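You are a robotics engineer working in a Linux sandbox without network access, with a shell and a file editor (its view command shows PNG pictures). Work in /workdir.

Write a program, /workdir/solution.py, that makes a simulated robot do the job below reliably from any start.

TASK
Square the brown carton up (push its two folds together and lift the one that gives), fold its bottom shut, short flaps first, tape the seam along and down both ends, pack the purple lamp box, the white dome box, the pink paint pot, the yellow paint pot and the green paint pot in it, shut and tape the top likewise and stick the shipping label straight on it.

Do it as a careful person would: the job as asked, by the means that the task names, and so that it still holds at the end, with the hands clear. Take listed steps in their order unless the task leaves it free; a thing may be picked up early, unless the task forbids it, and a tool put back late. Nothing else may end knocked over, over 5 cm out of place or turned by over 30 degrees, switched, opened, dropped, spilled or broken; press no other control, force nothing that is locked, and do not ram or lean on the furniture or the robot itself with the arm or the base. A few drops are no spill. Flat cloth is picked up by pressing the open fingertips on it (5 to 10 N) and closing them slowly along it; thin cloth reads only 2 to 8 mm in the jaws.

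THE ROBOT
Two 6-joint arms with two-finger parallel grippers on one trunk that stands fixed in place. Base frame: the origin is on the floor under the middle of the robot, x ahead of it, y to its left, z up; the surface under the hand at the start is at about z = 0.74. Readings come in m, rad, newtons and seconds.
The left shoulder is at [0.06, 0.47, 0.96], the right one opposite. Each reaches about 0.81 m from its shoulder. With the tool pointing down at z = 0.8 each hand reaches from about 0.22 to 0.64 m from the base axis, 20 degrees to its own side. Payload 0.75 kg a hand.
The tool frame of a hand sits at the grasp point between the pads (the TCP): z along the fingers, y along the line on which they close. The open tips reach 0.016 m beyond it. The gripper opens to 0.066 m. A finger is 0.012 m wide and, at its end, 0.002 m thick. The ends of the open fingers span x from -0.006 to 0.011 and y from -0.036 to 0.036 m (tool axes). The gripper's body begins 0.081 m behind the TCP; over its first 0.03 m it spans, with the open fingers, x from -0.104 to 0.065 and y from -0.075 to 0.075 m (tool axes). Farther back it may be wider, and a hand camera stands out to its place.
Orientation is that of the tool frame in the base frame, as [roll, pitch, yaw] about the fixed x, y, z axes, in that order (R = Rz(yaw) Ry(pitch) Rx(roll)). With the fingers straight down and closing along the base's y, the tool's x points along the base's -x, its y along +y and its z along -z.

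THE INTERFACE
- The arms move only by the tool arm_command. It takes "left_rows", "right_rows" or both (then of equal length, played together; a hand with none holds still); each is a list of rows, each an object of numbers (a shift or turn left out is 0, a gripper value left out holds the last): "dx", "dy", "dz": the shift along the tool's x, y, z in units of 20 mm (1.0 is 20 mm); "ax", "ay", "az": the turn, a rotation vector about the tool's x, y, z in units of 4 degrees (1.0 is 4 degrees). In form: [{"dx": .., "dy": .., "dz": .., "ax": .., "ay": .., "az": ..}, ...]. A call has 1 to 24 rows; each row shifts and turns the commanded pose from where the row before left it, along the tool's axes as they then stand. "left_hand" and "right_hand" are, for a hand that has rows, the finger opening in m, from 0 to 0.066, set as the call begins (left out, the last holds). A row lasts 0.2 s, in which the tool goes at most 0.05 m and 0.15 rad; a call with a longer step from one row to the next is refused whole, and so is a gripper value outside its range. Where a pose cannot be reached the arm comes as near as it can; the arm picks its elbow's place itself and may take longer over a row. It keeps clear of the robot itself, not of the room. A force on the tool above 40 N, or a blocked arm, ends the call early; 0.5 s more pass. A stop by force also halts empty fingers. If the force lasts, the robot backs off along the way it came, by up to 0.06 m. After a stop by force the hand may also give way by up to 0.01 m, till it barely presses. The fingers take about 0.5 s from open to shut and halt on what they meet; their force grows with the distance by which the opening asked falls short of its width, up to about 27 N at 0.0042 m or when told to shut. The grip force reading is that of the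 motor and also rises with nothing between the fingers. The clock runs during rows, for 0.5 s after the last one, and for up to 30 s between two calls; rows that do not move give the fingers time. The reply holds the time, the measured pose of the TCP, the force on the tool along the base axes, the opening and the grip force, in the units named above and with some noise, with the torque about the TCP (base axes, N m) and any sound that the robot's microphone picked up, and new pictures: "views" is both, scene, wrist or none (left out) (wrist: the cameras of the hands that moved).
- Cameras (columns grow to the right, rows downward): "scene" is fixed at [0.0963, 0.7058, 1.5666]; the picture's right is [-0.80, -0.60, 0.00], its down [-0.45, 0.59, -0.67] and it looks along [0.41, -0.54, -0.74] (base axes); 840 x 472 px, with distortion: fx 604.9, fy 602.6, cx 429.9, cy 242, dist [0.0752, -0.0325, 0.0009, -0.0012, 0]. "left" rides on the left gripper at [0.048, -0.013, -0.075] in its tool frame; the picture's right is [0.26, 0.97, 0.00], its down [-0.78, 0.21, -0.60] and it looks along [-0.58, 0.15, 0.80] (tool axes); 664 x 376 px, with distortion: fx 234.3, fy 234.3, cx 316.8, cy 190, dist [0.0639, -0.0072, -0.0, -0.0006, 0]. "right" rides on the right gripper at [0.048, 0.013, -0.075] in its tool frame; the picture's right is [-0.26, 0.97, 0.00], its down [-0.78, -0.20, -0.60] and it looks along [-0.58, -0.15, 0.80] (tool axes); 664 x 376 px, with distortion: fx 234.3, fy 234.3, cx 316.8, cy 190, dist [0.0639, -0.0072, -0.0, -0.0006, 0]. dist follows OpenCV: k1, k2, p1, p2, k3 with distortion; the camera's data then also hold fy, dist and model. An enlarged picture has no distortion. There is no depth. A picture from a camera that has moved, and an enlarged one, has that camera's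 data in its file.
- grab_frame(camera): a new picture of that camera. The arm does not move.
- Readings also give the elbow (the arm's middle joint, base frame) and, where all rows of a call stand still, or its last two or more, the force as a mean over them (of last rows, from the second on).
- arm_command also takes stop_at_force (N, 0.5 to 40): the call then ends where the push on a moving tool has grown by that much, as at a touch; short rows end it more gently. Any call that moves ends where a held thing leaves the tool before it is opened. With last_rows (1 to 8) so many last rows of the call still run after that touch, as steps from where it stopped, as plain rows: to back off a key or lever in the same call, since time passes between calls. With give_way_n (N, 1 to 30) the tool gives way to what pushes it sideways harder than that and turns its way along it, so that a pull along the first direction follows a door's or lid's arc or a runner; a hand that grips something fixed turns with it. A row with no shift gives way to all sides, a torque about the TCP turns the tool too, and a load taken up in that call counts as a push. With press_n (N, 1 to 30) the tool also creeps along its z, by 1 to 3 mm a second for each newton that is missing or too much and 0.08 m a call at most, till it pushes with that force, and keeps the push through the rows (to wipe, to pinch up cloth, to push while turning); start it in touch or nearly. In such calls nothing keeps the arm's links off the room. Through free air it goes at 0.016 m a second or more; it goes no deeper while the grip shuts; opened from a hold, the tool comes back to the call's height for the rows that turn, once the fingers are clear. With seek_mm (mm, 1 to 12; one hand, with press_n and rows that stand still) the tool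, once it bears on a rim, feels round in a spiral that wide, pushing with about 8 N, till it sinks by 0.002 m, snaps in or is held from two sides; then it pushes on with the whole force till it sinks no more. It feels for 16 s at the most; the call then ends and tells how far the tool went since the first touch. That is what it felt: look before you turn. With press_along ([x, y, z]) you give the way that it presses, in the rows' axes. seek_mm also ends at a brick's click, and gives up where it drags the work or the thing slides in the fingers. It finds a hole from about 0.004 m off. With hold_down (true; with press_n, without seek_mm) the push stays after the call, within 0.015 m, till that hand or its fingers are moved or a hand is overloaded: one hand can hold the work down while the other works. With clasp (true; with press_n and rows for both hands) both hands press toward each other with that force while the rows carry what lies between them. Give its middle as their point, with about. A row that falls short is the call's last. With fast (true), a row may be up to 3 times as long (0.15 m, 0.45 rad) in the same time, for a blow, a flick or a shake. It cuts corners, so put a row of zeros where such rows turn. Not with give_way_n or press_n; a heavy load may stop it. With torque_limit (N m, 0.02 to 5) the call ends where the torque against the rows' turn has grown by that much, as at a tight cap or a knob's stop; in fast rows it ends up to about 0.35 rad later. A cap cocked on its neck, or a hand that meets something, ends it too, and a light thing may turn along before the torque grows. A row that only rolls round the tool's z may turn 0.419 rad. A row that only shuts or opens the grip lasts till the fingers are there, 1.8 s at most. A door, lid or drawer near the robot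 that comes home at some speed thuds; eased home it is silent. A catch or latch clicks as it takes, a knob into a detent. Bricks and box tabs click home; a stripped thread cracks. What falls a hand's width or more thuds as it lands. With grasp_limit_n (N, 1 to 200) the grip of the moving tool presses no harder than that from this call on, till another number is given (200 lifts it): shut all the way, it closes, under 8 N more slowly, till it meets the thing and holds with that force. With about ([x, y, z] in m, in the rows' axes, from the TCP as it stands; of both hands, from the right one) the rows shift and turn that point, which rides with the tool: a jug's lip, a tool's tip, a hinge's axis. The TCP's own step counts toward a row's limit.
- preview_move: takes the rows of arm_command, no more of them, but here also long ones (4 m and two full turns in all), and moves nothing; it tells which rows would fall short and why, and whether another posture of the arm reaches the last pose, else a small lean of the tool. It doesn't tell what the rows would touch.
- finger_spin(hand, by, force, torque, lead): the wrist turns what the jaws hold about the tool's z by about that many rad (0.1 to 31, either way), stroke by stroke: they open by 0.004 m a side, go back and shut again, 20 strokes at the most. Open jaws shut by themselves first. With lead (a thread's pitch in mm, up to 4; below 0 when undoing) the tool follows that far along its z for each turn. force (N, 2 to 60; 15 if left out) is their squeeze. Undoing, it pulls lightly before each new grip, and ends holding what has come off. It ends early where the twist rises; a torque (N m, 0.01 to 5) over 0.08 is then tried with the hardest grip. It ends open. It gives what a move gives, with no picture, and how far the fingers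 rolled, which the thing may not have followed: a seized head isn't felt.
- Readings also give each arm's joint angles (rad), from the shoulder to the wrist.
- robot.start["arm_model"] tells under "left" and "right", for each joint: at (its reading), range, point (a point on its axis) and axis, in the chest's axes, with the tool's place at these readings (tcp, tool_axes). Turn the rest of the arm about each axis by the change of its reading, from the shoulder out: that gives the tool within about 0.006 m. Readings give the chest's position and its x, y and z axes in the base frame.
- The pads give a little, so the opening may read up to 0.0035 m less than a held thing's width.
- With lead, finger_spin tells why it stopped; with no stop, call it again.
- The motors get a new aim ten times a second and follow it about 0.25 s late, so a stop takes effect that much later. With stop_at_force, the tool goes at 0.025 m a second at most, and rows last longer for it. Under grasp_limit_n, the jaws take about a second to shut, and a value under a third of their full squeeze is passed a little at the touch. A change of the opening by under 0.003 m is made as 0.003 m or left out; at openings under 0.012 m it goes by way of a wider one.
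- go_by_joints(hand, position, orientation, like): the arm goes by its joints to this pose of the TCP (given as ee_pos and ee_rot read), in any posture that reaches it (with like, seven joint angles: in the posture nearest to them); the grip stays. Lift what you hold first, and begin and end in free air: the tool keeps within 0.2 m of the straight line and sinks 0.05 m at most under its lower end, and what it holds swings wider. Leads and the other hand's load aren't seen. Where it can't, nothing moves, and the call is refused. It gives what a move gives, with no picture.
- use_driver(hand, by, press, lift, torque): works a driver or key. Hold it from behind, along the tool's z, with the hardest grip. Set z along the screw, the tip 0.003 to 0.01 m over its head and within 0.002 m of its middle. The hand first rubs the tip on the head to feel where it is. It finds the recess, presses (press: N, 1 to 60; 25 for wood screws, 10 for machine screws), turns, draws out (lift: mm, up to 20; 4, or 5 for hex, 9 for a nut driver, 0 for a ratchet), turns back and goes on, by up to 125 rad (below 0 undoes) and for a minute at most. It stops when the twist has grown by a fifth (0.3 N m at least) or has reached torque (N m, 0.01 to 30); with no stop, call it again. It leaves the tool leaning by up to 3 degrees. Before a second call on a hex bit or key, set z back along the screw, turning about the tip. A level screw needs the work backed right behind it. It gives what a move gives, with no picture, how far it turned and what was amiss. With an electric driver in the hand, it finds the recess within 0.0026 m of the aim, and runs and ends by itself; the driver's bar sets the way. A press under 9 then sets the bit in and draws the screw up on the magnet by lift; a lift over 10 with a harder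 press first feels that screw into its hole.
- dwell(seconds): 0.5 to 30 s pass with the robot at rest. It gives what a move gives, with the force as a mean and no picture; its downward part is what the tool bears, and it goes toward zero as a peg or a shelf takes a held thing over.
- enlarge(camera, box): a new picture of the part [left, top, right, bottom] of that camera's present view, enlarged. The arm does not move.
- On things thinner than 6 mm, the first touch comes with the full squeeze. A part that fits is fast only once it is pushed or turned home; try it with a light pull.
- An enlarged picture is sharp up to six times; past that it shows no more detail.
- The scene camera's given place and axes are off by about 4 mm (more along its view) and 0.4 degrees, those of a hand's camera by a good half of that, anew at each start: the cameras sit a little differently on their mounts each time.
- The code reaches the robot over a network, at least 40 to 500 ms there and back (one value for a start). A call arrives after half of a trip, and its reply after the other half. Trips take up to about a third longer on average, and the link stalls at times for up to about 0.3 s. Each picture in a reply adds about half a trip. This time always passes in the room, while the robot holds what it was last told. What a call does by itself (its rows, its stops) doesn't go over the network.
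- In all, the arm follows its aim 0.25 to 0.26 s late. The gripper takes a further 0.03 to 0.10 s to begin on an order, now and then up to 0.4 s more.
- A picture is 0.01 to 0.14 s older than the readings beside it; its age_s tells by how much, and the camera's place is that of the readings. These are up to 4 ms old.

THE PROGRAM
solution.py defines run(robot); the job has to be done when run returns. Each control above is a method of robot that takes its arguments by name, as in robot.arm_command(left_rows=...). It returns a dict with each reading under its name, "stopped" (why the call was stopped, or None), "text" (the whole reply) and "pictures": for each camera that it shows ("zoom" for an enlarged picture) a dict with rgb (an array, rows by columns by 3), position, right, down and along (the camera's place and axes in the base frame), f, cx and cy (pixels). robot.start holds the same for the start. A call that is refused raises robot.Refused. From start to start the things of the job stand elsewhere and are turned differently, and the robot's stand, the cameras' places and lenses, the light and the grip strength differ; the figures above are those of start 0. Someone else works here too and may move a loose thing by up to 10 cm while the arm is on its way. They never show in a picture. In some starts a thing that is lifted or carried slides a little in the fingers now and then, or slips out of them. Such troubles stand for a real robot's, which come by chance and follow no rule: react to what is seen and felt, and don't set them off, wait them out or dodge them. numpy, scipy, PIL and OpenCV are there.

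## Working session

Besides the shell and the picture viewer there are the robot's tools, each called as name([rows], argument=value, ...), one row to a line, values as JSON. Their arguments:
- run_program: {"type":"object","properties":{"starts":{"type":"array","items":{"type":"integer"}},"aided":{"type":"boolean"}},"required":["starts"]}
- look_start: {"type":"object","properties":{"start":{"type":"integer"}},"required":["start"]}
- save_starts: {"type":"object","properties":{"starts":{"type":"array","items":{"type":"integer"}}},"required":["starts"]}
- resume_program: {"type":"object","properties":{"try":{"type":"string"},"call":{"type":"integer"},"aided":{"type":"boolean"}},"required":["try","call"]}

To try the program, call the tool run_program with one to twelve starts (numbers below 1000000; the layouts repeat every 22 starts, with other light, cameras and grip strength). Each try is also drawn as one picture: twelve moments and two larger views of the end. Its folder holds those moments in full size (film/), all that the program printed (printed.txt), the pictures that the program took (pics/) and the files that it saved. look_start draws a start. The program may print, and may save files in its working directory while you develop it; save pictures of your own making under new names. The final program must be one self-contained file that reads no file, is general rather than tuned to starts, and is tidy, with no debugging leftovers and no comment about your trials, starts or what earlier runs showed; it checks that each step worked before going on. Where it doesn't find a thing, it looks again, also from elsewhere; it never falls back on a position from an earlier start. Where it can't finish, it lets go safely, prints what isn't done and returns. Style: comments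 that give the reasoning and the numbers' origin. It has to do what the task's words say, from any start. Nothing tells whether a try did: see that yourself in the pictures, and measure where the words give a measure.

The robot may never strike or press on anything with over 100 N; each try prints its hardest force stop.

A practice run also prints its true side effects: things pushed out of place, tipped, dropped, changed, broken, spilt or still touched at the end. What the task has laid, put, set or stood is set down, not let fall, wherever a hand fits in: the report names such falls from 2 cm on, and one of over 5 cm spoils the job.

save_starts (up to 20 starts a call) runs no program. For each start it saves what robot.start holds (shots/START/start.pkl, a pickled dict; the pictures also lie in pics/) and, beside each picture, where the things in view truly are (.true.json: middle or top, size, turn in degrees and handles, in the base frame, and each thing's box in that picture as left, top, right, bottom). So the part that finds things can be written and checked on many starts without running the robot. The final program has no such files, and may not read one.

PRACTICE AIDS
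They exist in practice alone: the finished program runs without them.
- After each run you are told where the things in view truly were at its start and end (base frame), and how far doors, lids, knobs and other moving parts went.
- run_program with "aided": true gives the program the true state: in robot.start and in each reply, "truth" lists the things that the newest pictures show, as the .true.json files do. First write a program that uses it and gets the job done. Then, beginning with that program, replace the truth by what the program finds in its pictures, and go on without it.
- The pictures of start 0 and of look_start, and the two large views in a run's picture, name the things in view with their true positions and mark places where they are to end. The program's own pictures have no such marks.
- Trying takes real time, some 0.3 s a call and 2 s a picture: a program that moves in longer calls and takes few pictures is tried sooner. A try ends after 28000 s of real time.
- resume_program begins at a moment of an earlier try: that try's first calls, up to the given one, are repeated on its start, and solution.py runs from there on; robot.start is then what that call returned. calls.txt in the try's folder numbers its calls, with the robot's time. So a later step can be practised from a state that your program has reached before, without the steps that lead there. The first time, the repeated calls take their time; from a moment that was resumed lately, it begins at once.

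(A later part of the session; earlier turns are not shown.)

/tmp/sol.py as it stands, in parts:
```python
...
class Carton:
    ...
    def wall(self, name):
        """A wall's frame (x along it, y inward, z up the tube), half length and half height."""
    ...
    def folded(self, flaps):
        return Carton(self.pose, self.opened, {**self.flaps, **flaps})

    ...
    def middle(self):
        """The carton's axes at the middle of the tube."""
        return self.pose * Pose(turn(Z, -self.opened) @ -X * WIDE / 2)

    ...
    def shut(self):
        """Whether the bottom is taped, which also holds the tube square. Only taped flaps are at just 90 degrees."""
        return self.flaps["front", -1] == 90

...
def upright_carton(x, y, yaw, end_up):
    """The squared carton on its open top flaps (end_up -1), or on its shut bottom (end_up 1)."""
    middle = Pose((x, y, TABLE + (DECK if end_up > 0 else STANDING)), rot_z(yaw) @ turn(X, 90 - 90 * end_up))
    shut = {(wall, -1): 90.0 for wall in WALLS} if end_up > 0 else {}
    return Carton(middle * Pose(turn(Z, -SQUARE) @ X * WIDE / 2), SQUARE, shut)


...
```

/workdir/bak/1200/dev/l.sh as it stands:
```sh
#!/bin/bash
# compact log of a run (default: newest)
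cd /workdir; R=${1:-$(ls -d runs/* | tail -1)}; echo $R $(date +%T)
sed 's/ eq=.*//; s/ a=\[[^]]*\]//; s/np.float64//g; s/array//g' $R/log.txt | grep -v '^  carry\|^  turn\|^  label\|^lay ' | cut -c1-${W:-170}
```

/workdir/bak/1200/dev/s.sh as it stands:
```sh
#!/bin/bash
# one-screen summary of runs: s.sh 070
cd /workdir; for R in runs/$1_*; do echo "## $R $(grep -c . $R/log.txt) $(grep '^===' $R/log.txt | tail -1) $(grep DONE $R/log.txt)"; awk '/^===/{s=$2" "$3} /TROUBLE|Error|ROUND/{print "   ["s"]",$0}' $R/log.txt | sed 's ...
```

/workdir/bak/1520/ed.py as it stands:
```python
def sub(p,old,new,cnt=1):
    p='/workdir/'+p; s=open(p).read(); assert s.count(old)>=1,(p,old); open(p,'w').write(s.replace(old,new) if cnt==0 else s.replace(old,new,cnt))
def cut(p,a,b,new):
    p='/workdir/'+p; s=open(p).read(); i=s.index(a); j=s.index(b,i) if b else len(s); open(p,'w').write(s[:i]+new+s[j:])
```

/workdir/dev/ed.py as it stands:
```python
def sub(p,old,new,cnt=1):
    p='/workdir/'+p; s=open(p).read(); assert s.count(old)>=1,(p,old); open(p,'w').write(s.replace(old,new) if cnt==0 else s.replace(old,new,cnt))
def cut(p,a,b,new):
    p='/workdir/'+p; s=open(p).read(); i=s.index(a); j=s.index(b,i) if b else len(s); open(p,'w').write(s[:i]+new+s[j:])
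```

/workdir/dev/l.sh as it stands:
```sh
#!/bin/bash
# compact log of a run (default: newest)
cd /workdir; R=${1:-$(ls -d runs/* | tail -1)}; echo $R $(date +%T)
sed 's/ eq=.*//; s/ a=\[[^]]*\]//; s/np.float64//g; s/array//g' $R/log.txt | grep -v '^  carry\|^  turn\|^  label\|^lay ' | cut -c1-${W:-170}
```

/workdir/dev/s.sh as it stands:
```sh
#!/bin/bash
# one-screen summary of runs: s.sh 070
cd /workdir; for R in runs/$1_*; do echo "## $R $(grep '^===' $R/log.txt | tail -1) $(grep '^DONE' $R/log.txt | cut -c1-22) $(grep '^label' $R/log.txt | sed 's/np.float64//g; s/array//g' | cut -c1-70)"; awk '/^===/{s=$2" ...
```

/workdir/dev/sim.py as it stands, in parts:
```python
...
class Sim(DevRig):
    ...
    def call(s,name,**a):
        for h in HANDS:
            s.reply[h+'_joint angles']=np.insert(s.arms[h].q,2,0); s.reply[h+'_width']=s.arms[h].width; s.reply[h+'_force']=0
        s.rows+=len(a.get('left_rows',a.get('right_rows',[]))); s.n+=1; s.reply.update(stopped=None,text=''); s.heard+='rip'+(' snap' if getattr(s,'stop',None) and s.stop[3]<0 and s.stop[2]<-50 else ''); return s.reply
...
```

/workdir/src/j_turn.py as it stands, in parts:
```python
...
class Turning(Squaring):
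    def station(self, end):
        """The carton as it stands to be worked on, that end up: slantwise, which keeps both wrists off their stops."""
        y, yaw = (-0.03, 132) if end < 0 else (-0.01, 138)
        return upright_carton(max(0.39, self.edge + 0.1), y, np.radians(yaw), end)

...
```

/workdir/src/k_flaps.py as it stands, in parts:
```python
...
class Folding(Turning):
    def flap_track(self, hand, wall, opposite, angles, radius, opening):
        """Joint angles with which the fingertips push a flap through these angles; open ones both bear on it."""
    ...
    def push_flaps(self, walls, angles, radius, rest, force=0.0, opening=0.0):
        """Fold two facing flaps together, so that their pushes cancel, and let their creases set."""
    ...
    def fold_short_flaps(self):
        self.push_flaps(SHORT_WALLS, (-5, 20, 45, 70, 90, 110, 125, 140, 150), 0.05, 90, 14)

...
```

run_program(starts=[20,21,30,32,34,35,36,37], aided=true)

```text
start 20: the program ran to its end; ended at 1082 s after 439 calls; force stops 0; side effects: none; picture: runs/092_start20/film.png
truly, at the start (base frame, m): brown carton middle [0.468, 0.112, 0.742], turned -93.0 degrees; purple lamp box middle [0.447, -0.383, 0.756], turned 5.0 degrees; brown carton inside top [0.423, 0.114, 0.828], turned -93.0 degrees; white dome box middle [0.387, -0.299, 0.76], turned 4.0 degrees; pink paint pot middle [0.597, 0.249, 0.76], turned 75.0 degrees; yellow paint pot middle [0.466, 0.419, 0.76], turned 122.0 degrees; green paint pot middle [0.494, 0.591, 0.76], turned 65.0 degrees; shipping label middle [0.715, 0.39, 0.815], turned -68.0 degrees; brown carton left bottom flap middle [0.38, 0.151, 0.749], turned to 0.0 degrees (shut 90.0, open 0.0); brown carton front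 bottom flap middle [0.374, 0.116, 0.742], turned to 0.0 degrees (shut 90.0, open 0.0); brown carton left wall middle [0.469, 0.147, 0.749], turned to 2.0 degrees (shut 90.0, open 0.0); brown carton back bottom flap middle [0.366, -0.054, 0.752], turned to 0.0 degrees (shut 90.0, open 0.0); brown carton right bottom flap middle [0.368, -0.089, 0.745], turned to -0.0 degrees (shut 90.0, open 0.0); brown carton left top flap middle [0.559, 0.142, 0.749], turned to 0.0 degrees (shut 90.0, open 0.0); brown carton back wall middle [0.46, -0.058, 0.752], turned to 178.0 degrees (shut 90.0, open 0.0); brown carton right wall middle [0.458, -0.093, 0.745], turned to 2.0 degrees (shut 90.0, open 0.0)
truly, at the end (base frame, m): brown carton middle [0.48, 0.057, 0.792], turned -41.0 degrees; purple lamp box middle [0.476, -0.013, 0.763], turned 49.0 degrees; brown carton inside top [0.424, -0.008, 0.748], turned -41.0 degrees; white dome box middle [0.452, 0.04, 0.765], turned -41.0 degrees; pink paint pot middle [0.631, 0.302, 0.764], turned 124.0 degrees; yellow paint pot middle [0.466, 0.419, 0.76], turned 122.0 degrees; green paint pot middle [0.494, 0.591, 0.76], turned 65.0 degrees; shipping label middle [0.715, 0.39, 0.815], turned -68.0 degrees; brown carton left top flap middle [0.337, 0.066, 0.882], turned to 5.1 degrees (shut 90.0, open 0.0); brown carton front top flap middle [0.499, 0.08, 0.875], turned to -42.7 degrees (shut 90.0, open 0.0)
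truly, parts that move: brown carton left bottom flap turns from 90 (shut) to 0 (open) degrees: 0 at the start, 0 to 153.4 on the way, 89.9 at the end; brown carton front bottom flap turns from 90 (shut) to 0 (open) degrees: 0 at the start, -1.5 to 90.4 on the way, 90.2 at the end; brown carton left wall turns from 90 (shut) to 0 (open) degrees: 2 at the start, 2 to 93.9 on the way, 87.7 at the end; brown carton back bottom flap turns from 90 (shut) to 0 (open) degrees: 0 at the start, -2.4 to 90.3 on the way, 90 at the end; brown carton right bottom flap turns from 90 (shut) to 0 (open) degrees: -0 at the start, -0 to 152 on the way, 89.9 at the end; brown carton left top flap turns from 90 (shut) to 0 (open) degrees: 0 at the start, 0 to 19.4 on the way, 5.1 at the end; brown carton back wall turns from 90 (shut) to 0 (open) degrees: 178 at the start, 45 to 178 on the way, 92.3 at the end; brown carton right wall turns from 90 (shut) to 0 (open) degrees: 2 at the start, 2 to 135 on the way, 87.7 at the end
/workdir/dev/dv.py:126: UserWarning: Optimal rotation is not uniquely or poorly defined for the given sets of vectors.
  a,b=np.array(a),np.array(b); R=Rotation.align_vectors(b-b.mean(0),a-a.mean(0))[0].as_matrix()
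Trouble: a fingertip missed its fold.
Trouble: the carton does not open.
Trouble: a move was stopped (stopped in row 5 (left hand): the held thing left the tool; the commanded pose is now the measured one).
Trouble: the pink was moved.
Trouble: the pink was moved.
Trouble: the pink was moved.
Trouble: the pink was moved.
Trouble: the pink was moved.
EXC dv.Trouble: the pink was moved

start 21: the program ran to its end; ended at 1492 s after 620 calls; force stops 0; side effects: none; picture: runs/092_start21/film.png
truly, at the start (base frame, m): brown carton middle [0.463, 0.126, 0.742], turned -97.0 degrees; purple lamp box middle [0.345, -0.312, 0.756], turned -99.0 degrees; brown carton inside top [0.419, 0.131, 0.828], turned -97.0 degrees; white dome box middle [0.396, -0.44, 0.76], turned -49.0 degrees; pink paint pot middle [0.528, 0.323, 0.76], turned 8.0 degrees; yellow paint pot middle [0.443, 0.505, 0.76], turned -176.0 degrees; green paint pot middle [0.438, 0.313, 0.76], turned -38.0 degrees; shipping label middle [0.617, 0.406, 0.815], turned -87.0 degrees; brown carton back bottom flap middle [0.35, -0.032, 0.752], turned to 0.0 degrees (shut 90.0, open 0.0); brown carton back wall middle [0.443, -0.043, 0.752], turned to 178.0 degrees (shut 90.0, open 0.0); brown carton back top flap middle [0.536, -0.054, 0.752], turned to 0.0 degrees (shut 90.0, open 0.0); brown carton front bottom flap middle [0.37, 0.137, 0.742], turned to 0.0 degrees (shut 90.0, open 0.0); brown carton left bottom flap middle [0.378, 0.171, 0.749], turned to 0.0 degrees (shut 90.0, open 0.0); brown carton left wall middle [0.468, 0.16, 0.749], turned to 2.0 degrees (shut 90.0, open 0.0); label feeder middle [0.643, 0.407, 0.777], turned -87.0 degrees; brown carton front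 top flap middle [0.557, 0.114, 0.742], turned to 0.0 degrees (shut 90.0, open 0.0)
truly, at the end (base frame, m): brown carton middle [0.472, 0.065, 0.792], turned -44.0 degrees; shipping label middle [0.391, -0.028, 0.845], turned -135.0 degrees; red tape gun middle [0.581, -0.227, 0.769], turned 11.0 degrees; brown carton right top flap middle [0.469, -0.056, 0.835], turned to 95.4 degrees (shut 90.0, open 0.0)
truly, parts that move: brown carton back bottom flap turns from 90 (shut) to 0 (open) degrees: 0 at the start, -2.3 to 90.4 on the way, 90 at the end; brown carton back wall turns from 90 (shut) to 0 (open) degrees: 178 at the start, 45 to 178 on the way, 92.3 at the end; brown carton back top flap turns from 90 (shut) to 0 (open) degrees: 0 at the start, -69.7 to 90.4 on the way, 90.3 at the end; brown carton front bottom flap turns from 90 (shut) to 0 (open) degrees: 0 at the start, 0 to 90.4 on the way, 90 at the end; brown carton left bottom flap turns from 90 (shut) to 0 (open) degrees: 0 at the start, 0 to 152.8 on the way, 89.7 at the end; brown carton left wall turns from 90 (shut) to 0 (open) degrees: 2 at the start, 2 to 135 on the way, 87.7 at the end; brown carton front top flap turns from 90 (shut) to 0 (open) degrees: 0 at the start, -74.1 to 90.4 on the way, 90.3 at the end; brown carton left top flap turns from 90 (shut) to 0 (open) degrees: 0 at the start, 0 to 156.7 on the way, 95.5 at the end
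Trouble: the green was moved.
Trouble: the gun was moved.

start 30: the program ran to its end; ended at 1503 s after 561 calls; force stops 0; side effects: none; picture: runs/092_start30/film.png
truly, at the start (base frame, m): brown carton middle [0.397, 0.065, 0.742], turned -82.0 degrees; purple lamp box middle [0.325, -0.292, 0.756], turned 105.0 degrees; brown carton inside top [0.353, 0.059, 0.828], turned -82.0 degrees; white dome box middle [0.457, -0.517, 0.76], turned -38.0 degrees; pink paint pot middle [0.429, 0.338, 0.76], turned -90.0 degrees; yellow paint pot middle [0.478, 0.42, 0.76], turned -90.0 degrees; green paint pot middle [0.34, 0.27, 0.76], turned 149.0 degrees; shipping label middle [0.545, 0.238, 0.815], turned -84.0 degrees; label feeder middle [0.571, 0.241, 0.777], turned -84.0 degrees; brown carton back bottom flap middle [0.327, -0.116, 0.752], turned to 0.0 degrees (shut 90.0, open 0.0); brown carton back wall middle [0.42, -0.104, 0.752], turned to 178.0 degrees (shut 90.0, open 0.0); brown carton left wall middle [0.392, 0.1, 0.749], turned to 2.0 degrees (shut 90.0, open 0.0); brown carton left top flap middle [0.481, 0.112, 0.749], turned to 0.0 degrees (shut 90.0, open 0.0); brown carton front bottom flap middle [0.304, 0.052, 0.742], turned to 0.0 degrees (shut 90.0, open 0.0); brown carton front top flap middle [0.49, 0.077, 0.742], turned to 0.0 degrees (shut 90.0, open 0.0); brown carton left bottom flap middle [0.303, 0.087, 0.749], turned to 0.0 degrees (shut 90.0, open 0.0)
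truly, at the end (base frame, m): brown carton middle [0.443, 0.057, 0.792], turned -44.0 degrees; shipping label middle [0.356, -0.036, 0.845], turned -133.0 degrees; red tape gun middle [0.533, -0.34, 0.769], turned 19.0 degrees; brown carton right top flap middle [0.441, -0.062, 0.836], turned to 94.1 degrees (shut 90.0, open 0.0); brown carton back top flap middle [0.357, -0.041, 0.843], turned to 90.2 degrees (shut 90.0, open 0.0); brown carton right wall middle [0.473, -0.091, 0.792], turned to 88.2 degrees (shut 90.0, open 0.0)
truly, parts that move: brown carton back bottom flap turns from 90 (shut) to 0 (open) degrees: 0 at the start, -2.4 to 90.4 on the way, 90 at the end; brown carton back wall turns from 90 (shut) to 0 (open) degrees: 178 at the start, 45 to 178 on the way, 91.8 at the end; brown carton left wall turns from 90 (shut) to 0 (open) degrees: 2 at the start, 2 to 94 on the way, 88.2 at the end; brown carton left top flap turns from 90 (shut) to 0 (open) degrees: 0 at the start, 0 to 157.3 on the way, 95.9 at the end; brown carton front bottom flap turns from 90 (shut) to 0 (open) degrees: 0 at the start, -1 to 90.4 on the way, 90 at the end; brown carton front top flap turns from 90 (shut) to 0 (open) degrees: 0 at the start, -73.9 to 90.4 on the way, 90.3 at the end; brown carton left bottom flap turns from 90 (shut) to 0 (open) degrees: 0 at the start, 0 to 153.8 on the way, 89.7 at the end; brown carton back top flap turns from 90 (shut) to 0 (open) degrees: 0 at the start, -71 to 90.4 on the way, 90.2 at the end
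Trouble: the lamp was moved.
Trouble: the gun was moved.

start 32: the program ran to its end; ended at 815 s after 322 calls; force stops 0; side effects: none; picture: runs/092_start32/film.png
truly, at the start (base frame, m): purple lamp box middle [0.365, -0.36, 0.756], turned -86.0 degrees; brown carton inside top [0.435, 0.035, 0.828], turned -90.0 degrees; white dome box middle [0.378, -0.571, 0.76], turned 178.0 degrees; pink paint pot middle [0.357, 0.311, 0.76], turned 0.0 degrees; yellow paint pot middle [0.469, 0.304, 0.76], turned 65.0 degrees; green paint pot middle [0.479, 0.437, 0.76], turned 76.0 degrees; shipping label middle [0.555, 0.29, 0.815], turned -90.0 degrees; brown carton back bottom flap middle [0.386, -0.135, 0.752], turned to 0.0 degrees (shut 90.0, open 0.0); brown carton left bottom flap middle [0.39, 0.07, 0.749], turned to 0.0 degrees (shut 90.0, open 0.0); brown carton front bottom flap middle [0.386, 0.035, 0.742], turned to 0.0 degrees (shut 90.0, open 0.0); brown carton right bottom flap middle [0.39, -0.17, 0.745], turned to -0.0 degrees (shut 90.0, open 0.0); brown carton left wall middle [0.48, 0.07, 0.749], turned to 2.0 degrees (shut 90.0, open 0.0); brown carton back wall middle [0.48, -0.135, 0.752], turned to 178.0 degrees (shut 90.0, open 0.0); brown carton right wall middle [0.48, -0.17, 0.745], turned to 2.0 degrees (shut 90.0, open 0.0); brown carton left top flap middle [0.57, 0.07, 0.749], turned to 0.0 degrees (shut 90.0, open 0.0); label feeder middle [0.581, 0.29, 0.777], turned -90.0 degrees
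truly, at the end (base frame, m): brown carton middle [0.488, 0.056, 0.792], turned -38.0 degrees; purple lamp box middle [0.485, -0.012, 0.763], turned -128.0 degrees; white dome box middle [0.458, 0.042, 0.766], turned 144.0 degrees; pink paint pot middle [0.357, 0.311, 0.76], turned 0.0 degrees; yellow paint pot middle [0.469, 0.304, 0.76], turned 65.0 degrees; green paint pot middle [0.479, 0.437, 0.76], turned 76.0 degrees; shipping label middle [0.555, 0.29, 0.815], turned -90.0 degrees; label feeder middle [0.581, 0.29, 0.777], turned -90.0 degrees; brown carton left top flap middle [0.343, 0.059, 0.882], turned to 3.6 degrees (shut 90.0, open 0.0); brown carton front top flap middle [0.506, 0.079, 0.874], turned to -43.3 degrees (shut 90.0, open 0.0)
truly, parts that move: brown carton back bottom flap turns from 90 (shut) to 0 (open) degrees: 0 at the start, -2.4 to 90.4 on the way, 90 at the end; brown carton left bottom flap turns from 90 (shut) to 0 (open) degrees: 0 at the start, 0 to 154 on the way, 89.9 at the end; brown carton front bottom flap turns from 90 (shut) to 0 (open) degrees: 0 at the start, -1.5 to 90.4 on the way, 90.2 at the end; brown carton right bottom flap turns from 90 (shut) to 0 (open) degrees: -0 at the start, -0 to 152.1 on the way, 89.9 at the end; brown carton left wall turns from 90 (shut) to 0 (open) degrees: 2 at the start, 2 to 135 on the way, 87.9 at the end; brown carton back wall turns from 90 (shut) to 0 (open) degrees: 178 at the start, 45 to 178 on the way, 92.1 at the end; brown carton right wall turns from 90 (shut) to 0 (open) degrees: 2 at the start, 2 to 135 on the way, 87.9 at the end; brown carton left top flap turns from 90 (shut) to 0 (open) degrees: 0 at the start, 0 to 20.3 on the way, 3.6 at the end
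/workdir/dev/dv.py:126: RuntimeWarning: Mean of empty slice.
  a,b=np.array(a),np.array(b); R=Rotation.align_vectors(b-b.mean(0),a-a.mean(0))[0].as_matrix()
  ret = ret.dtype.type(ret / rcount)
Trouble: neither hand can move the pink.
Trouble: neither hand can move the pink.
Trouble: neither hand can move the pink.
Trouble: neither hand can move the pink.
Trouble: neither hand can move the pink.
EXC dv.Trouble: neither hand can move the pink

start 34: the program ran to its end; ended at 464 s after 201 calls; force stops 0; side effects: none; picture: runs/092_start34/film.png
truly, at the start (base frame, m): brown carton middle [0.405, -0.042, 0.742], turned -70.0 degrees; purple lamp box middle [0.317, -0.389, 0.756], turned -79.0 degrees; brown carton inside top [0.363, -0.057, 0.828], turned -70.0 degrees; white dome box middle [0.32, -0.551, 0.76], turned 140.0 degrees; pink paint pot middle [0.36, 0.164, 0.76], turned -6.0 degrees; yellow paint pot middle [0.49, 0.251, 0.76], turned -144.0 degrees; green paint pot middle [0.397, 0.368, 0.76], turned 7.0 degrees; shipping label middle [0.609, 0.191, 0.815], turned -82.0 degrees; brown carton back bottom flap middle [0.376, -0.234, 0.752], turned to 0.0 degrees (shut 90.0, open 0.0); brown carton back wall middle [0.464, -0.201, 0.752], turned to 178.0 degrees (shut 90.0, open 0.0); brown carton front bottom flap middle [0.317, -0.074, 0.742], turned to 0.0 degrees (shut 90.0, open 0.0); brown carton left bottom flap middle [0.309, -0.04, 0.749], turned to 0.0 degrees (shut 90.0, open 0.0); brown carton left wall middle [0.393, -0.009, 0.749], turned to 2.0 degrees (shut 90.0, open 0.0); brown carton back top flap middle [0.552, -0.169, 0.752], turned to 0.0 degrees (shut 90.0, open 0.0); brown carton front top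 flap middle [0.493, -0.01, 0.742], turned to 0.0 degrees (shut 90.0, open 0.0); brown carton left top flap middle [0.477, 0.022, 0.749], turned to 0.0 degrees (shut 90.0, open 0.0)
truly, at the end (base frame, m): brown carton middle [0.312, -0.07, 0.876], turned -48.0 degrees; purple lamp box middle [0.317, -0.389, 0.756], turned -79.0 degrees; white dome box middle [0.32, -0.551, 0.76], turned 140.0 degrees; pink paint pot middle [0.302, 0.302, 0.76], turned 1.0 degrees; green paint pot middle [0.397, 0.368, 0.76], turned 7.0 degrees; shipping label middle [0.609, 0.191, 0.815], turned -82.0 degrees; brown carton left bottom flap middle [0.324, 0.043, 0.921], turned to 93.3 degrees (shut 90.0, open 0.0); brown carton front bottom flap middle [0.338, -0.046, 0.953], turned to 53.4 degrees (shut 90.0, open 0.0); brown carton back bottom flap middle [0.419, 0.019, 0.953], turned to 53.4 degrees (shut 90.0, open 0.0); brown carton left wall middle [0.297, 0.077, 0.876], turned to 87.7 degrees (shut 90.0, open 0.0); brown carton back wall middle [0.445, 0.042, 0.876], turned to 92.3 degrees (shut 90.0, open 0.0); brown carton right bottom flap middle [0.432, -0.071, 0.921], turned to 92.3 degrees (shut 90.0, open 0.0); brown carton left top flap middle [0.297, 0.077, 0.787], turned to -0.0 degrees (shut 90.0, open 0.0); brown carton right wall middle [0.46, -0.104, 0.876], turned to 87.7 degrees (shut 90.0, open 0.0); brown carton front top flap middle [0.313, -0.069, 0.783], turned to 1.2 degrees (shut 90.0, open 0.0); brown carton right top flap middle [0.46, -0.104, 0.787], turned to 0.0 degrees (shut 90.0, open 0.0)
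truly, parts that move: brown carton back bottom flap turns from 90 (shut) to 0 (open) degrees: 0 at the start, -2.4 to 90.3 on the way, 53.4 at the end; brown carton back wall turns from 90 (shut) to 0 (open) degrees: 178 at the start, 45 to 178 on the way, 92.3 at the end; brown carton front bottom flap turns from 90 (shut) to 0 (open) degrees: 0 at the start, 0 to 90.4 on the way, 53.4 at the end; brown carton left bottom flap turns from 90 (shut) to 0 (open) degrees: 0 at the start, 0 to 153.3 on the way, 93.3 at the end; brown carton left wall turns from 90 (shut) to 0 (open) degrees: 2 at the start, 2 to 135 on the way, 87.7 at the end; brown carton back top flap turns from 90 (shut) to 0 (open) degrees: 0 at the start, 0 to 0.9 on the way, 0.6 at the end; brown carton front top flap turns from 90 (shut) to 0 (open) degrees: 0 at the start, -0.3 to 1.9 on the way, 1.2 at the end; brown carton left top flap turns from 90 (shut) to 0 (open) degrees: 0 at the start, 0 to 0 on the way, -0 at the end
/workdir/dev/dv.py:126: UserWarning: Optimal rotation is not uniquely or poorly defined for the given sets of vectors.
  a,b=np.array(a),np.array(b); R=Rotation.align_vectors(b-b.mean(0),a-a.mean(0))[0].as_matrix()
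Trouble: the right hand finds no room.
Trouble: the right hand finds no room.
Trouble: the right hand finds no room.
Trouble: the right hand finds no room.
Trouble: the right hand finds no room.
EXC dv.Trouble: the right hand finds no room

start 35: the program ran to its end; ended at 1790 s after 622 calls; force stops 0; side effects: none; picture: runs/092_start35/film.png
truly, at the start (base frame, m): brown carton middle [0.43, 0.085, 0.742], turned -90.0 degrees; purple lamp box middle [0.315, -0.31, 0.756], turned -86.0 degrees; brown carton inside top [0.385, 0.085, 0.828], turned -90.0 degrees; white dome box middle [0.277, -0.445, 0.76], turned 58.0 degrees; pink paint pot middle [0.288, 0.419, 0.76], turned -83.0 degrees; yellow paint pot middle [0.449, 0.47, 0.76], turned 35.0 degrees; green paint pot middle [0.413, 0.392, 0.76], turned -105.0 degrees; shipping label middle [0.505, 0.34, 0.815], turned -90.0 degrees; brown carton back bottom flap middle [0.336, -0.085, 0.752], turned to 0.0 degrees (shut 90.0, open 0.0); brown carton back wall middle [0.43, -0.085, 0.752], turned to 178.0 degrees (shut 90.0, open 0.0); brown carton front bottom flap middle [0.336, 0.085, 0.742], turned to 0.0 degrees (shut 90.0, open 0.0); brown carton left bottom flap middle [0.34, 0.12, 0.749], turned to 0.0 degrees (shut 90.0, open 0.0); brown carton back top flap middle [0.524, -0.085, 0.752], turned to 0.0 degrees (shut 90.0, open 0.0); brown carton left wall middle [0.43, 0.12, 0.749], turned to 2.0 degrees (shut 90.0, open 0.0); brown carton front top flap middle [0.524, 0.085, 0.742], turned to 0.0 degrees (shut 90.0, open 0.0); brown carton left top flap middle [0.52, 0.12, 0.749], turned to 0.0 degrees (shut 90.0, open 0.0)
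truly, at the end (base frame, m): brown carton middle [0.447, 0.056, 0.792], turned -44.0 degrees; shipping label middle [0.359, -0.039, 0.845], turned -134.0 degrees; red tape gun middle [0.506, -0.332, 0.769], turned 26.0 degrees; brown carton right top flap middle [0.445, -0.065, 0.837], turned to 93.3 degrees (shut 90.0, open 0.0); brown carton back top flap middle [0.361, -0.043, 0.843], turned to 90.1 degrees (shut 90.0, open 0.0); brown carton right wall middle [0.477, -0.094, 0.792], turned to 87.8 degrees (shut 90.0, open 0.0); brown carton back wall middle [0.331, -0.074, 0.792], turned to 92.2 degrees (shut 90.0, open 0.0)
truly, parts that move: brown carton back bottom flap turns from 90 (shut) to 0 (open) degrees: 0 at the start, -2.5 to 90.3 on the way, 90 at the end; brown carton back wall turns from 90 (shut) to 0 (open) degrees: 178 at the start, 45 to 178 on the way, 92.2 at the end; brown carton front bottom flap turns from 90 (shut) to 0 (open) degrees: 0 at the start, 0 to 90.4 on the way, 90 at the end; brown carton left bottom flap turns from 90 (shut) to 0 (open) degrees: 0 at the start, 0 to 152.6 on the way, 89.7 at the end; brown carton back top flap turns from 90 (shut) to 0 (open) degrees: 0 at the start, -70.2 to 90.4 on the way, 90.1 at the end; brown carton left wall turns from 90 (shut) to 0 (open) degrees: 2 at the start, 2 to 135 on the way, 87.8 at the end; brown carton front top flap turns from 90 (shut) to 0 (open) degrees: 0 at the start, -73.5 to 90.4 on the way, 90.3 at the end; brown carton left top flap turns from 90 (shut) to 0 (open) degrees: 0 at the start, 0 to 157.4 on the way, 96 at the end
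Trouble: the dome is not in the right hand as it should be.
Trouble: the gun was moved.

start 36: the program ran to its end; ended at 1749 s after 568 calls; force stops 0; side effects: none; picture: runs/092_start36/film.png
truly, at the start (base frame, m): brown carton middle [0.461, -0.016, 0.742], turned -74.0 degrees; purple lamp box middle [0.373, -0.372, 0.756], turned 80.0 degrees; brown carton inside top [0.418, -0.029, 0.828], turned -74.0 degrees; white dome box middle [0.411, -0.52, 0.76], turned -127.0 degrees; pink paint pot middle [0.545, 0.371, 0.76], turned 33.0 degrees; yellow paint pot middle [0.477, 0.191, 0.76], turned -132.0 degrees; green paint pot middle [0.487, 0.466, 0.76], turned 47.0 degrees; shipping label middle [0.595, 0.208, 0.815], turned -90.0 degrees; brown carton front bottom flap middle [0.371, -0.042, 0.742], turned to 0.0 degrees (shut 90.0, open 0.0); brown carton left bottom flap middle [0.365, -0.008, 0.749], turned to 0.0 degrees (shut 90.0, open 0.0); brown carton back bottom flap middle [0.419, -0.206, 0.752], turned to 0.0 degrees (shut 90.0, open 0.0); brown carton right bottom flap middle [0.432, -0.238, 0.745], turned to -0.0 degrees (shut 90.0, open 0.0); brown carton left wall middle [0.452, 0.018, 0.749], turned to 2.0 degrees (shut 90.0, open 0.0); brown carton back wall middle [0.509, -0.179, 0.752], turned to 178.0 degrees (shut 90.0, open 0.0); brown carton right wall middle [0.519, -0.213, 0.745], turned to 2.0 degrees (shut 90.0, open 0.0); label feeder middle [0.621, 0.208, 0.777], turned -90.0 degrees
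truly, at the end (base frame, m): brown carton middle [0.462, 0.054, 0.792], turned -43.0 degrees; shipping label middle [0.371, -0.04, 0.845], turned -133.0 degrees; brown carton left top flap middle [0.346, 0.044, 0.835], turned to 95.9 degrees (shut 90.0, open 0.0)
truly, parts that move: brown carton front bottom flap turns from 90 (shut) to 0 (open) degrees: 0 at the start, 0 to 90.4 on the way, 90 at the end; brown carton left bottom flap turns from 90 (shut) to 0 (open) degrees: 0 at the start, 0 to 152.6 on the way, 89.7 at the end; brown carton back bottom flap turns from 90 (shut) to 0 (open) degrees: 0 at the start, -2.4 to 90.4 on the way, 90 at the end; brown carton right bottom flap turns from 90 (shut) to 0 (open) degrees: -0 at the start, -0 to 152.9 on the way, 89.7 at the end; brown carton left wall turns from 90 (shut) to 0 (open) degrees: 2 at the start, 2 to 94.2 on the way, 89 at the end; brown carton back wall turns from 90 (shut) to 0 (open) degrees: 178 at the start, 45 to 178 on the way, 91 at the end; brown carton right wall turns from 90 (shut) to 0 (open) degrees: 2 at the start, 2 to 135 on the way, 89 at the end; brown carton left top flap turns from 90 (shut) to 0 (open) degrees: 0 at the start, 0 to 157.1 on the way, 95.9 at the end
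/workdir/dev/dv.py:126: RuntimeWarning: Mean of empty slice.
  a,b=np.array(a),np.array(b); R=Rotation.align_vectors(b-b.mean(0),a-a.mean(0))[0].as_matrix()
  ret = ret.dtype.type(ret / rcount)

start 37: the program ran to its end; ended at 471 s after 180 calls; force stops 0; side effects: none; picture: runs/092_start37/film.png
truly, at the start (base frame, m): brown carton middle [0.523, -0.007, 0.742], turned -90.0 degrees; purple lamp box middle [0.33, -0.252, 0.756], turned 129.0 degrees; brown carton inside top [0.479, -0.007, 0.828], turned -90.0 degrees; white dome box middle [0.438, -0.534, 0.76], turned 147.0 degrees; pink paint pot middle [0.336, 0.166, 0.76], turned 17.0 degrees; yellow paint pot middle [0.334, 0.072, 0.76], turned -81.0 degrees; green paint pot middle [0.543, 0.453, 0.76], turned -154.0 degrees; shipping label middle [0.434, 0.295, 0.815], turned -64.0 degrees; brown carton back bottom flap middle [0.431, -0.177, 0.752], turned to 0.0 degrees (shut 90.0, open 0.0); brown carton back wall middle [0.525, -0.177, 0.752], turned to 178.0 degrees (shut 90.0, open 0.0); brown carton front bottom flap middle [0.429, -0.008, 0.742], turned to 0.0 degrees (shut 90.0, open 0.0); brown carton left bottom flap middle [0.433, 0.028, 0.749], turned to 0.0 degrees (shut 90.0, open 0.0); label feeder middle [0.457, 0.307, 0.777], turned -64.0 degrees; brown carton left wall middle [0.523, 0.028, 0.749], turned to 2.0 degrees (shut 90.0, open 0.0); brown carton back top flap middle [0.619, -0.176, 0.752], turned to 0.0 degrees (shut 90.0, open 0.0); brown carton front top flap middle [0.617, -0.006, 0.742], turned to 0.0 degrees (shut 90.0, open 0.0)
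truly, at the end (base frame, m): brown carton middle [0.293, -0.043, 0.876], turned -17.0 degrees; purple lamp box middle [0.33, -0.395, 0.756], turned 120.0 degrees; white dome box middle [0.438, -0.534, 0.76], turned 147.0 degrees; pink paint pot middle [0.315, 0.382, 0.76], turned 46.0 degrees; yellow paint pot middle [0.419, 0.441, 0.76], turned -31.0 degrees; green paint pot middle [0.543, 0.453, 0.76], turned -154.0 degrees; shipping label middle [0.434, 0.295, 0.815], turned -64.0 degrees; label feeder middle [0.457, 0.307, 0.777], turned -64.0 degrees; brown carton front bottom flap middle [0.293, -0.043, 0.97], turned to -0.9 degrees (shut 90.0, open 0.0); brown carton right bottom flap middle [0.476, -0.024, 0.966], turned to 0.2 degrees (shut 90.0, open 0.0); brown carton left bottom flap middle [0.244, 0.049, 0.966], turned to 0.1 degrees (shut 90.0, open 0.0); red tape gun middle [0.636, -0.351, 0.769], turned -12.0 degrees
truly, parts that move: brown carton back bottom flap turns from 90 (shut) to 0 (open) degrees: 0 at the start, -2.8 to 1.9 on the way, 1.2 at the end; brown carton back wall turns from 90 (shut) to 0 (open) degrees: 178 at the start, 45 to 178 on the way, 124.3 at the end; brown carton front bottom flap turns from 90 (shut) to 0 (open) degrees: 0 at the start, -5.6 to 0.1 on the way, -0.9 at the end; brown carton left bottom flap turns from 90 (shut) to 0 (open) degrees: 0 at the start, -4.9 to 7.3 on the way, 0.1 at the end; brown carton left wall turns from 90 (shut) to 0 (open) degrees: 2 at the start, 2 to 135 on the way, 55.7 at the end; brown carton back top flap turns from 90 (shut) to 0 (open) degrees: 0 at the start, -0.3 to 0.6 on the way, 0.6 at the end; brown carton front top flap turns from 90 (shut) to 0 (open) degrees: 0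 at the start, 0 to 0.2 on the way, 0.2 at the end; brown carton left top flap turns from 90 (shut) to 0 (open) degrees: 0 at the start, 0 to 0 on the way, 0 at the end
Trouble: a flap does not give.
Trouble: the left hand finds no room.
Trouble: the left hand finds no room.
Trouble: the left hand finds no room.
Trouble: the left hand finds no room.
EXC dv.Trouble: the left hand finds no room
```

```bash
cd /workdir; dev/s.sh 092
```

```text
## runs/092_start20 === 10 pack pink n 397 clock 1001.9  
   [0 square] TROUBLE 64 a fingertip missed its fold square:225 open_up:182 break_open:161
   [0 square] TROUBLE 97 the carton does not open square:225 open_up:182 break_open:173
   [0 square] TROUBLE 116 a move was stopped (stopped in row 5 (left hand): the held thing left the tool; the commanded pose is now the measured one) square:216 clear:118
   [10 pack] TROUBLE 407 the pink was moved pack:124 carry:94 pick_up:58 see_thing:251
   [10 pack] TROUBLE 415 the pink was moved pack:124 carry:94 pick_up:58 see_thing:251
   [10 pack] TROUBLE 423 the pink was moved pack:124 carry:94 pick_up:58 see_thing:251
## runs/092_start21 === 17 label n 571 clock 1409.2 DONE 1490.3 cpu 207.97 label (([-4., 37.,  1.]), ((0.007280109889280524), (0.3426493727412518
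   [0 square] TROUBLE 50 the green was moved square:216 clear:118 carry:94 pick_up:58 see_thing:251
   [16 tape] TROUBLE 492 the gun was moved tape:224 lay_strip:196 take_gun:99 see_thing:251
## runs/092_start30 === 17 label n 517 clock 1408.0 DONE 1500.1 cpu 203.75 label (([ 3., 40.,  1.]), ((0.004527692569068705), (0.3501244052046997
   [0 square] TROUBLE 30 the lamp was moved square:216 clear:118 carry:94 pick_up:58 see_thing:251
   [16 tape] TROUBLE 438 the gun was moved tape:224 lay_strip:196 take_gun:99 see_thing:251
## runs/092_start32 === 10 pack pink n 305 clock 790.6  
   [10 pack] TROUBLE 310 neither hand can move the pink pack:124 carry:92 plan_carry:41
   [10 pack] TROUBLE 313 neither hand can move the pink pack:124 carry:92 plan_carry:41
   [10 pack] TROUBLE 316 neither hand can move the pink pack:124 carry:92 plan_carry:41
   [10 pack] TROUBLE 319 neither hand can move the pink pack:124 carry:92 plan_carry:41
   [10 pack] TROUBLE 322 neither hand can move the pink pack:124 carry:92 plan_carry:41
   [10 pack] dv.Trouble: neither hand can move the pink
## runs/092_start34 === 4 tape n 147 clock 365.9  
   [4 tape] TROUBLE 159 the right hand finds no room tape:224 lay_strip:196 take_gun:97 plan_gun:90 best_track:132
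   [4 tape] TROUBLE 169 the right hand finds no room tape:224 lay_strip:196 take_gun:97 plan_gun:90 best_track:132
   [4 tape] TROUBLE 179 the right hand finds no room tape:224 lay_strip:196 take_gun:97 plan_gun:90 best_track:132
   [4 tape] TROUBLE 189 the right hand finds no room tape:224 lay_strip:196 take_gun:97 plan_gun:90 best_track:132
   [4 tape] TROUBLE 199 the right hand finds no room tape:224 lay_strip:196 take_gun:97 plan_gun:90 best_track:132
   [4 tape] dv.Trouble: the right hand finds no room
## runs/092_start35 === 17 label n 573 clock 1682.6 DONE 1785.9 cpu 226.28 label (([ 3., 44.,  1.]), ((0.0029154759474226528), (0.273434907869387
   [9 pack] TROUBLE 301 the dome is not in the right hand as it should be pack:124 carry:94 pick_up:63 holds:53
   [16 tape] TROUBLE 487 the gun was moved tape:224 lay_strip:196 take_gun:99 see_thing:251
## runs/092_start36 === 17 label n 519 clock 1629.8 DONE 1740.6 cpu 251.41 label (([ 3., 44.,  1.]), ((0.003162277660168382), (0.7649095567440714
## runs/092_start37 === 2 fold_short_flaps n 150 clock 363.6  
   [2 fold_short_flaps] TROUBLE 163 a flap does not give fold_short_flaps:80 push_flaps:65
   [2 fold_short_flaps] TROUBLE 171 the left hand finds no room fold_short_flaps:80 push_flaps:41 flap_track:33 best_chain:148
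   [2 fold_short_flaps] TROUBLE 174 the left hand finds no room fold_short_flaps:80 push_flaps:41 flap_track:33 best_chain:148
   [2 fold_short_flaps] TROUBLE 177 the left hand finds no room fold_short_flaps:80 push_flaps:41 flap_track:33 best_chain:148
   [2 fold_short_flaps] TROUBLE 180 the left hand finds no room fold_short_flaps:80 push_flaps:41 flap_track:33 best_chain:148
   [2 fold_short_flaps] dv.Trouble: the left hand finds no room
```

```bash
cd /workdir; dev/l.sh runs/092_start37 | sed -n '/=== 1 /,/TROUBLE/p' | grep -v '^   [lr] p=' | cut -c1-200; ls runs/092_start37/film
```

```text
=== 1 stand_up -1 n 135 clock 328.8
   SAW n=136 d=0.009 moved=2 mid=[ 0.483 -0.044  0.829] open=94.9  | err=[ 0.1 -1.2  0.5] [-0.1 -0.   0.1] true open=94 
SAVED stand_up-1_0_0 after call 138
stand left 1.4941907606077365
   SAW n=143 d=0.010 moved=0 mid=[ 0.483 -0.044  0.829] open=94.9  | err=[-0.4 -0.9  0.5] [ 0.  -0.   0.1] true open=94 
[pinched] n=145 t=348.6
   CARTON  n=145: c=[0.482, -0.048, 0.742] yaw=-99.0 tilt=0 Bb=2 Fb=0 Lb=0 Rb=-0 Bt=-0 Lt=0 Bw=87 Lw=93
[turned] n=147 t=357.5
   CARTON  n=147: c=[0.324, -0.08, 0.886] yaw=-48.0 tilt=87 Bb=-2 Fb=0 Lb=0 Rb=-0 Bt=-0 Lt=0 Bw=90 Lw=90
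pinch 0.0023
[down] n=148 t=359.1
   CARTON  n=148: c=[0.322, -0.08, 0.876] yaw=-48.0 tilt=90 Bb=0 Fb=0 Lb=0 Rb=-0 Bt=-0 Lt=0 Bw=91 Lw=89
=== 2 fold_short_flaps n 150 clock 363.6
   SAW n=152 d=0.021 moved=8 mid=[ 0.387 -0.023  0.876] open=89.7 f-1=1 b-1=-1 | err=[-0.4 -0.4 -0.3] [-0.   0.  -0.5] true open=89 0 0
SAVED fold_short_flaps_-1_0 after call 154
flap left left 7.31 [[-0.6, 0.0, -0.8], [-0.6, 0.0, -0.8], [-0.6, 0.0, -0.8], [-0.6, 0.0, -0.8], [-0.6, 0.0, -0.8], [-0.5, 0.0, -0.9], [-0.3, -0.0, -0.9], [-0.2, -0.0, -1
flap right right 7.19 [[0.7, -0.3, -0.6], [0.7, -0.3, -0.6], [0.7, -0.3, -0.6], [0.8, -0.2, -0.6], [0.6, 0.0, -0.8], [0.5, -0.0, -0.9], [0.3, -0.0, -0.9], [0.2, -0.0, -1.
   SAW n=157 d=0.018 moved=1 mid=[ 0.386 -0.023  0.876] open=89.0 f-1=1 b-1=-1 | err=[-1.3 -0.2 -0.3] [-0.   0.  -0.3] true open=89 0 0
lags [15.8 15.3] [0. 0.]
lags [13.6 13.5] [9.5 9.2]
lags [13.1  5.4] [14. 14.]
[pushed] n=161 t=395.6
   CARTON  n=161: c=[0.316, -0.043, 0.875] yaw=-4.0 tilt=89 Bb=-1 Fb=-5 Lb=6 Rb=-8 Lt=0 Bw=153 Lw=27 Rw=27
TROUBLE 163 a flap does not give fold_short_flaps:80 push_flaps:65
00_0s.png
01_19s.png
02_45s.png
03_66s.png
04_121s.png
05_144s.png
06_179s.png
07_213s.png
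08_268s.png
09_321s.png
10_411s.png
11_471s.png
```

```bash
cd /workdir; sed -n 150,232p src/i_square.py
```

```text
            if abs(error) < 0.001:
                break

    def break_open(self, tracks):
        """Push the folds together and lift the right one till it gives."""
        start = self.carton.opened
        for above, force in ((0, 24), (0.001, 26), (-0.001, 26), (0.002, 27), (0, 28)):
            self.meet_folds(tracks, above)
            flat = self.bear([(start, 15, 0)], speed=0.025)
            log("flat", flat, self.reply["left_force"])
            if abs(flat - LONG - WIDE) > 0.012:
                raise Trouble("a fingertip missed its fold")
            self.bear([(start, force, 0), (8, force, 0)], speed=0.025, hold=2)
            self.note("lifted")
            # If it gave, its folds have come 6.6 mm nearer at 21 degrees; if not, it has only tilted.
            nearer = flat - self.bear([(14, force - 4, 0), (21, 15, 0)], speed=0.04)
            log("nearer", nearer)
            self.note("21")
            if 0.0035 < nearer < 0.012:
                return
            self.bear([(14, 12, 0), (start, 10, 0), (start, -12, 0)])
            if nearer > 0.012:
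                break
        raise Trouble("the carton does not open")

    def open_up(self, share, tracks):
        """Raise the carton to square and beyond, and hold it there till its creases have set."""
        self.share, self.level, start = share, dict.fromkeys(HANDS, 0.0), self.carton.opened
        for hand, opening in zip(HANDS, (0.0, OPEN)):
            self.go(hand, tracks[hand][0], opening)
        self.confirm_carton()
        if start < 15:
            self.break_open(tracks)
        else:
            self.bear([(start, -12, 0)])
        for angles in np.array_split(np.linspace(max(start, 28), 90, 10), 3):
            stops = [(a, np.interp(a, (21, 65), (14, 7)), np.interp(a, (65, 90), (0, 12))) for a in angles]
            try:
                self.bear(stops, speed=0.04)
            except Trouble:           # the left tip has caught on the table
                self.level["left"] += 0.001
                self.bear(stops[-1:], speed=0.03)
            self.level["left"] += 0.0005
        self.carton = Carton(on_folds(self.carton, 90, share)[0], 90.0)
        self.note("90")
        # Pressed down along its wall, the carton stays put with the right hand alone.
        self.bear([(90, 3, 15)], ["right"])
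        self.move(left=self.at("left") * Pose(-Z * 0.07), speed=0.08)
        self.park("left")
        self.bear([(a, 3.5, np.interp(a, (90, 100, 120), (15, 11, 5))) for a in np.linspace(95, OVERBENT + 1, 9)], ["right"])
        self.note("135")
        self.call("dwell", seconds=18)
        # The tip leaves the fold while that still presses on it, or it would drag it too far back.
        self.bear([(128, 0, 4), (118, 0, 2), (108, 0, 0)], ["right"])
        self.note("108")
        self.move(right=self.at("right").shifted(Z * 0.04 - 0.03 * self.carton.pose.R[:, 0]), speed=0.05)
        self.park("right")

    def square(self):
        for reluctance in (1, 5, 15, 50):
            way, share, tracks = self.plan_squaring(reluctance)
            sliding = max(way[0].gap(way[-1])) > 1e-6
            sweep = [slab for k in range(len(way.p)) for slab in Carton(way[k]).slabs()]
            sweep += Carton(on_folds(Carton(way[-1], self.carton.opened), OVERBENT, share)[0], OVERBENT).slabs() + WORK_SPACE
            for hand, opening in zip(HANDS, (0, OPEN)):
                sweep += self.sweep(hand, np.r_[tracks[hand], self.plan_slide(way)[hand]] if sliding else tracks[hand], opening)
            self.clear(sweep)
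            self.save("cleared")
            if not sliding:
                break
            self.slide_flat(way)
        else:
            raise Trouble("the carton does not slide")
        self.save("flat")
        try:
            self.open_up(share, tracks)
        finally:
            self.carton.opened = max(self.carton.opened, 8)        # no longer known to be flat
        self.see_carton()
        if self.carton.opened < 86:
            raise Trouble("the carton sprang back too far")
```

```bash
cd /workdir; cat > /tmp/e.py <<'EOF'
import sys; sys.path.insert(0,'/workdir/dev')
from ed import *
f='src/k_flaps.py'
sub(f,'''        self.push_flaps(SHORT_WALLS, (-5, 20, 45, 70, 90, 110, 125, 140, 150), 0.05, 90, 14)''','''        # Between two single tips the open tube would shear shut.
        self.push_flaps(SHORT_WALLS, (-5, 20, 45, 70, 90, 110, 125, 140, 150), 0.05, 90, 14, 0.0 if self.carton.shut else OPEN)''')
EOF
python /tmp/e.py; cat >> dev/sim.py <<'EOF'
def from_state(path):
    open('log.txt','w'); g=Sim(3); st=pickle.load(open(path if path[0]=='/' else '/workdir/runs/'+path,'rb')); rep=g.reply; g.__dict__.update(st); g.reply=rep; SHOULDER.update(st['shoulder']); g.T={}; g.halt=True; g.call('x'); return g
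def tail(*keys): print(''.join(l[:200].rstrip()+'\n' for l in open('log.txt') if l.strip().startswith(keys)),end='')
EOF
cd dev; cat > t_sf.py <<'EOF'
from sim import *
g=Sim(3)
for x0,dy,dyaw in ((0.39,0,0),(0.44,0,0),(0.40,0.015,5),(0.38,-0.015,-5),(0.45,0.01,-4),(0.45,-0.01,4)):
  for end in (-1,1):
    open('log.txt','w'); s=g.station(end)
    g.carton=upright_carton(x0,s.middle.p[1]+dy,np.radians((132 if end<0 else 138)+dyaw),end)
    if end>0: g.carton=g.carton.folded({('front',1):-42,('back',1):-42})
    g.things={}; o=f'{x0} {dy} {dyaw} end {end}:'
    for op in (0,OPEN):
        walls = dict(zip(HANDS, sorted(SHORT_WALLS, key=lambda name: -g.carton.wall(name)[0].p[1])))
        for hand in HANDS:
            try: g.flap_track(hand,walls[hand],walls[OTHER[hand]],(-5, 20, 45, 70, 90, 110, 125, 140, 150),0.05,op); o+=' '+open('log.txt').readlines()[-1].split()[3]
            except Trouble as e: o+=' -'
        o+=' |'
    print(o,flush=True)
EOF
python t_sf.py; ls ../runs/092_start34/c*.pkl | tail -6
```

```text
0.39 0 0 end -1: 7.17 6.71 | - 6.24 |
0.39 0 0 end 1: 1.36 1.15 | 2.08 1.22 |
0.44 0 0 end -1: 6.81 7.69 | - 8.95 |
0.44 0 0 end 1: 1.44 2.11 | 2.74 - |
0.4 0.015 5 end -1: 7.64 7.18 | 7.93 6.77 |
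0.4 0.015 5 end 1: 1.36 1.89 | 1.73 - |
0.38 -0.015 -5 end -1: 6.84 6.64 | - 6.16 |
0.38 -0.015 -5 end 1: 1.42 0.87 | 2.61 0.96 |
0.45 0.01 -4 end -1: 6.66 8.31 | - - |
0.45 0.01 -4 end 1: 2.0 2.89 | 7.44 - |
0.45 -0.01 4 end -1: 7.16 8.37 | - - |
0.45 -0.01 4 end 1: 1.37 2.91 | 2.14 - |
../runs/092_start34/c175.pkl
../runs/092_start34/c185.pkl
../runs/092_start34/c195.pkl
../runs/092_start34/c28.pkl
../runs/092_start34/c64.pkl
../runs/092_start34/c73.pkl
```

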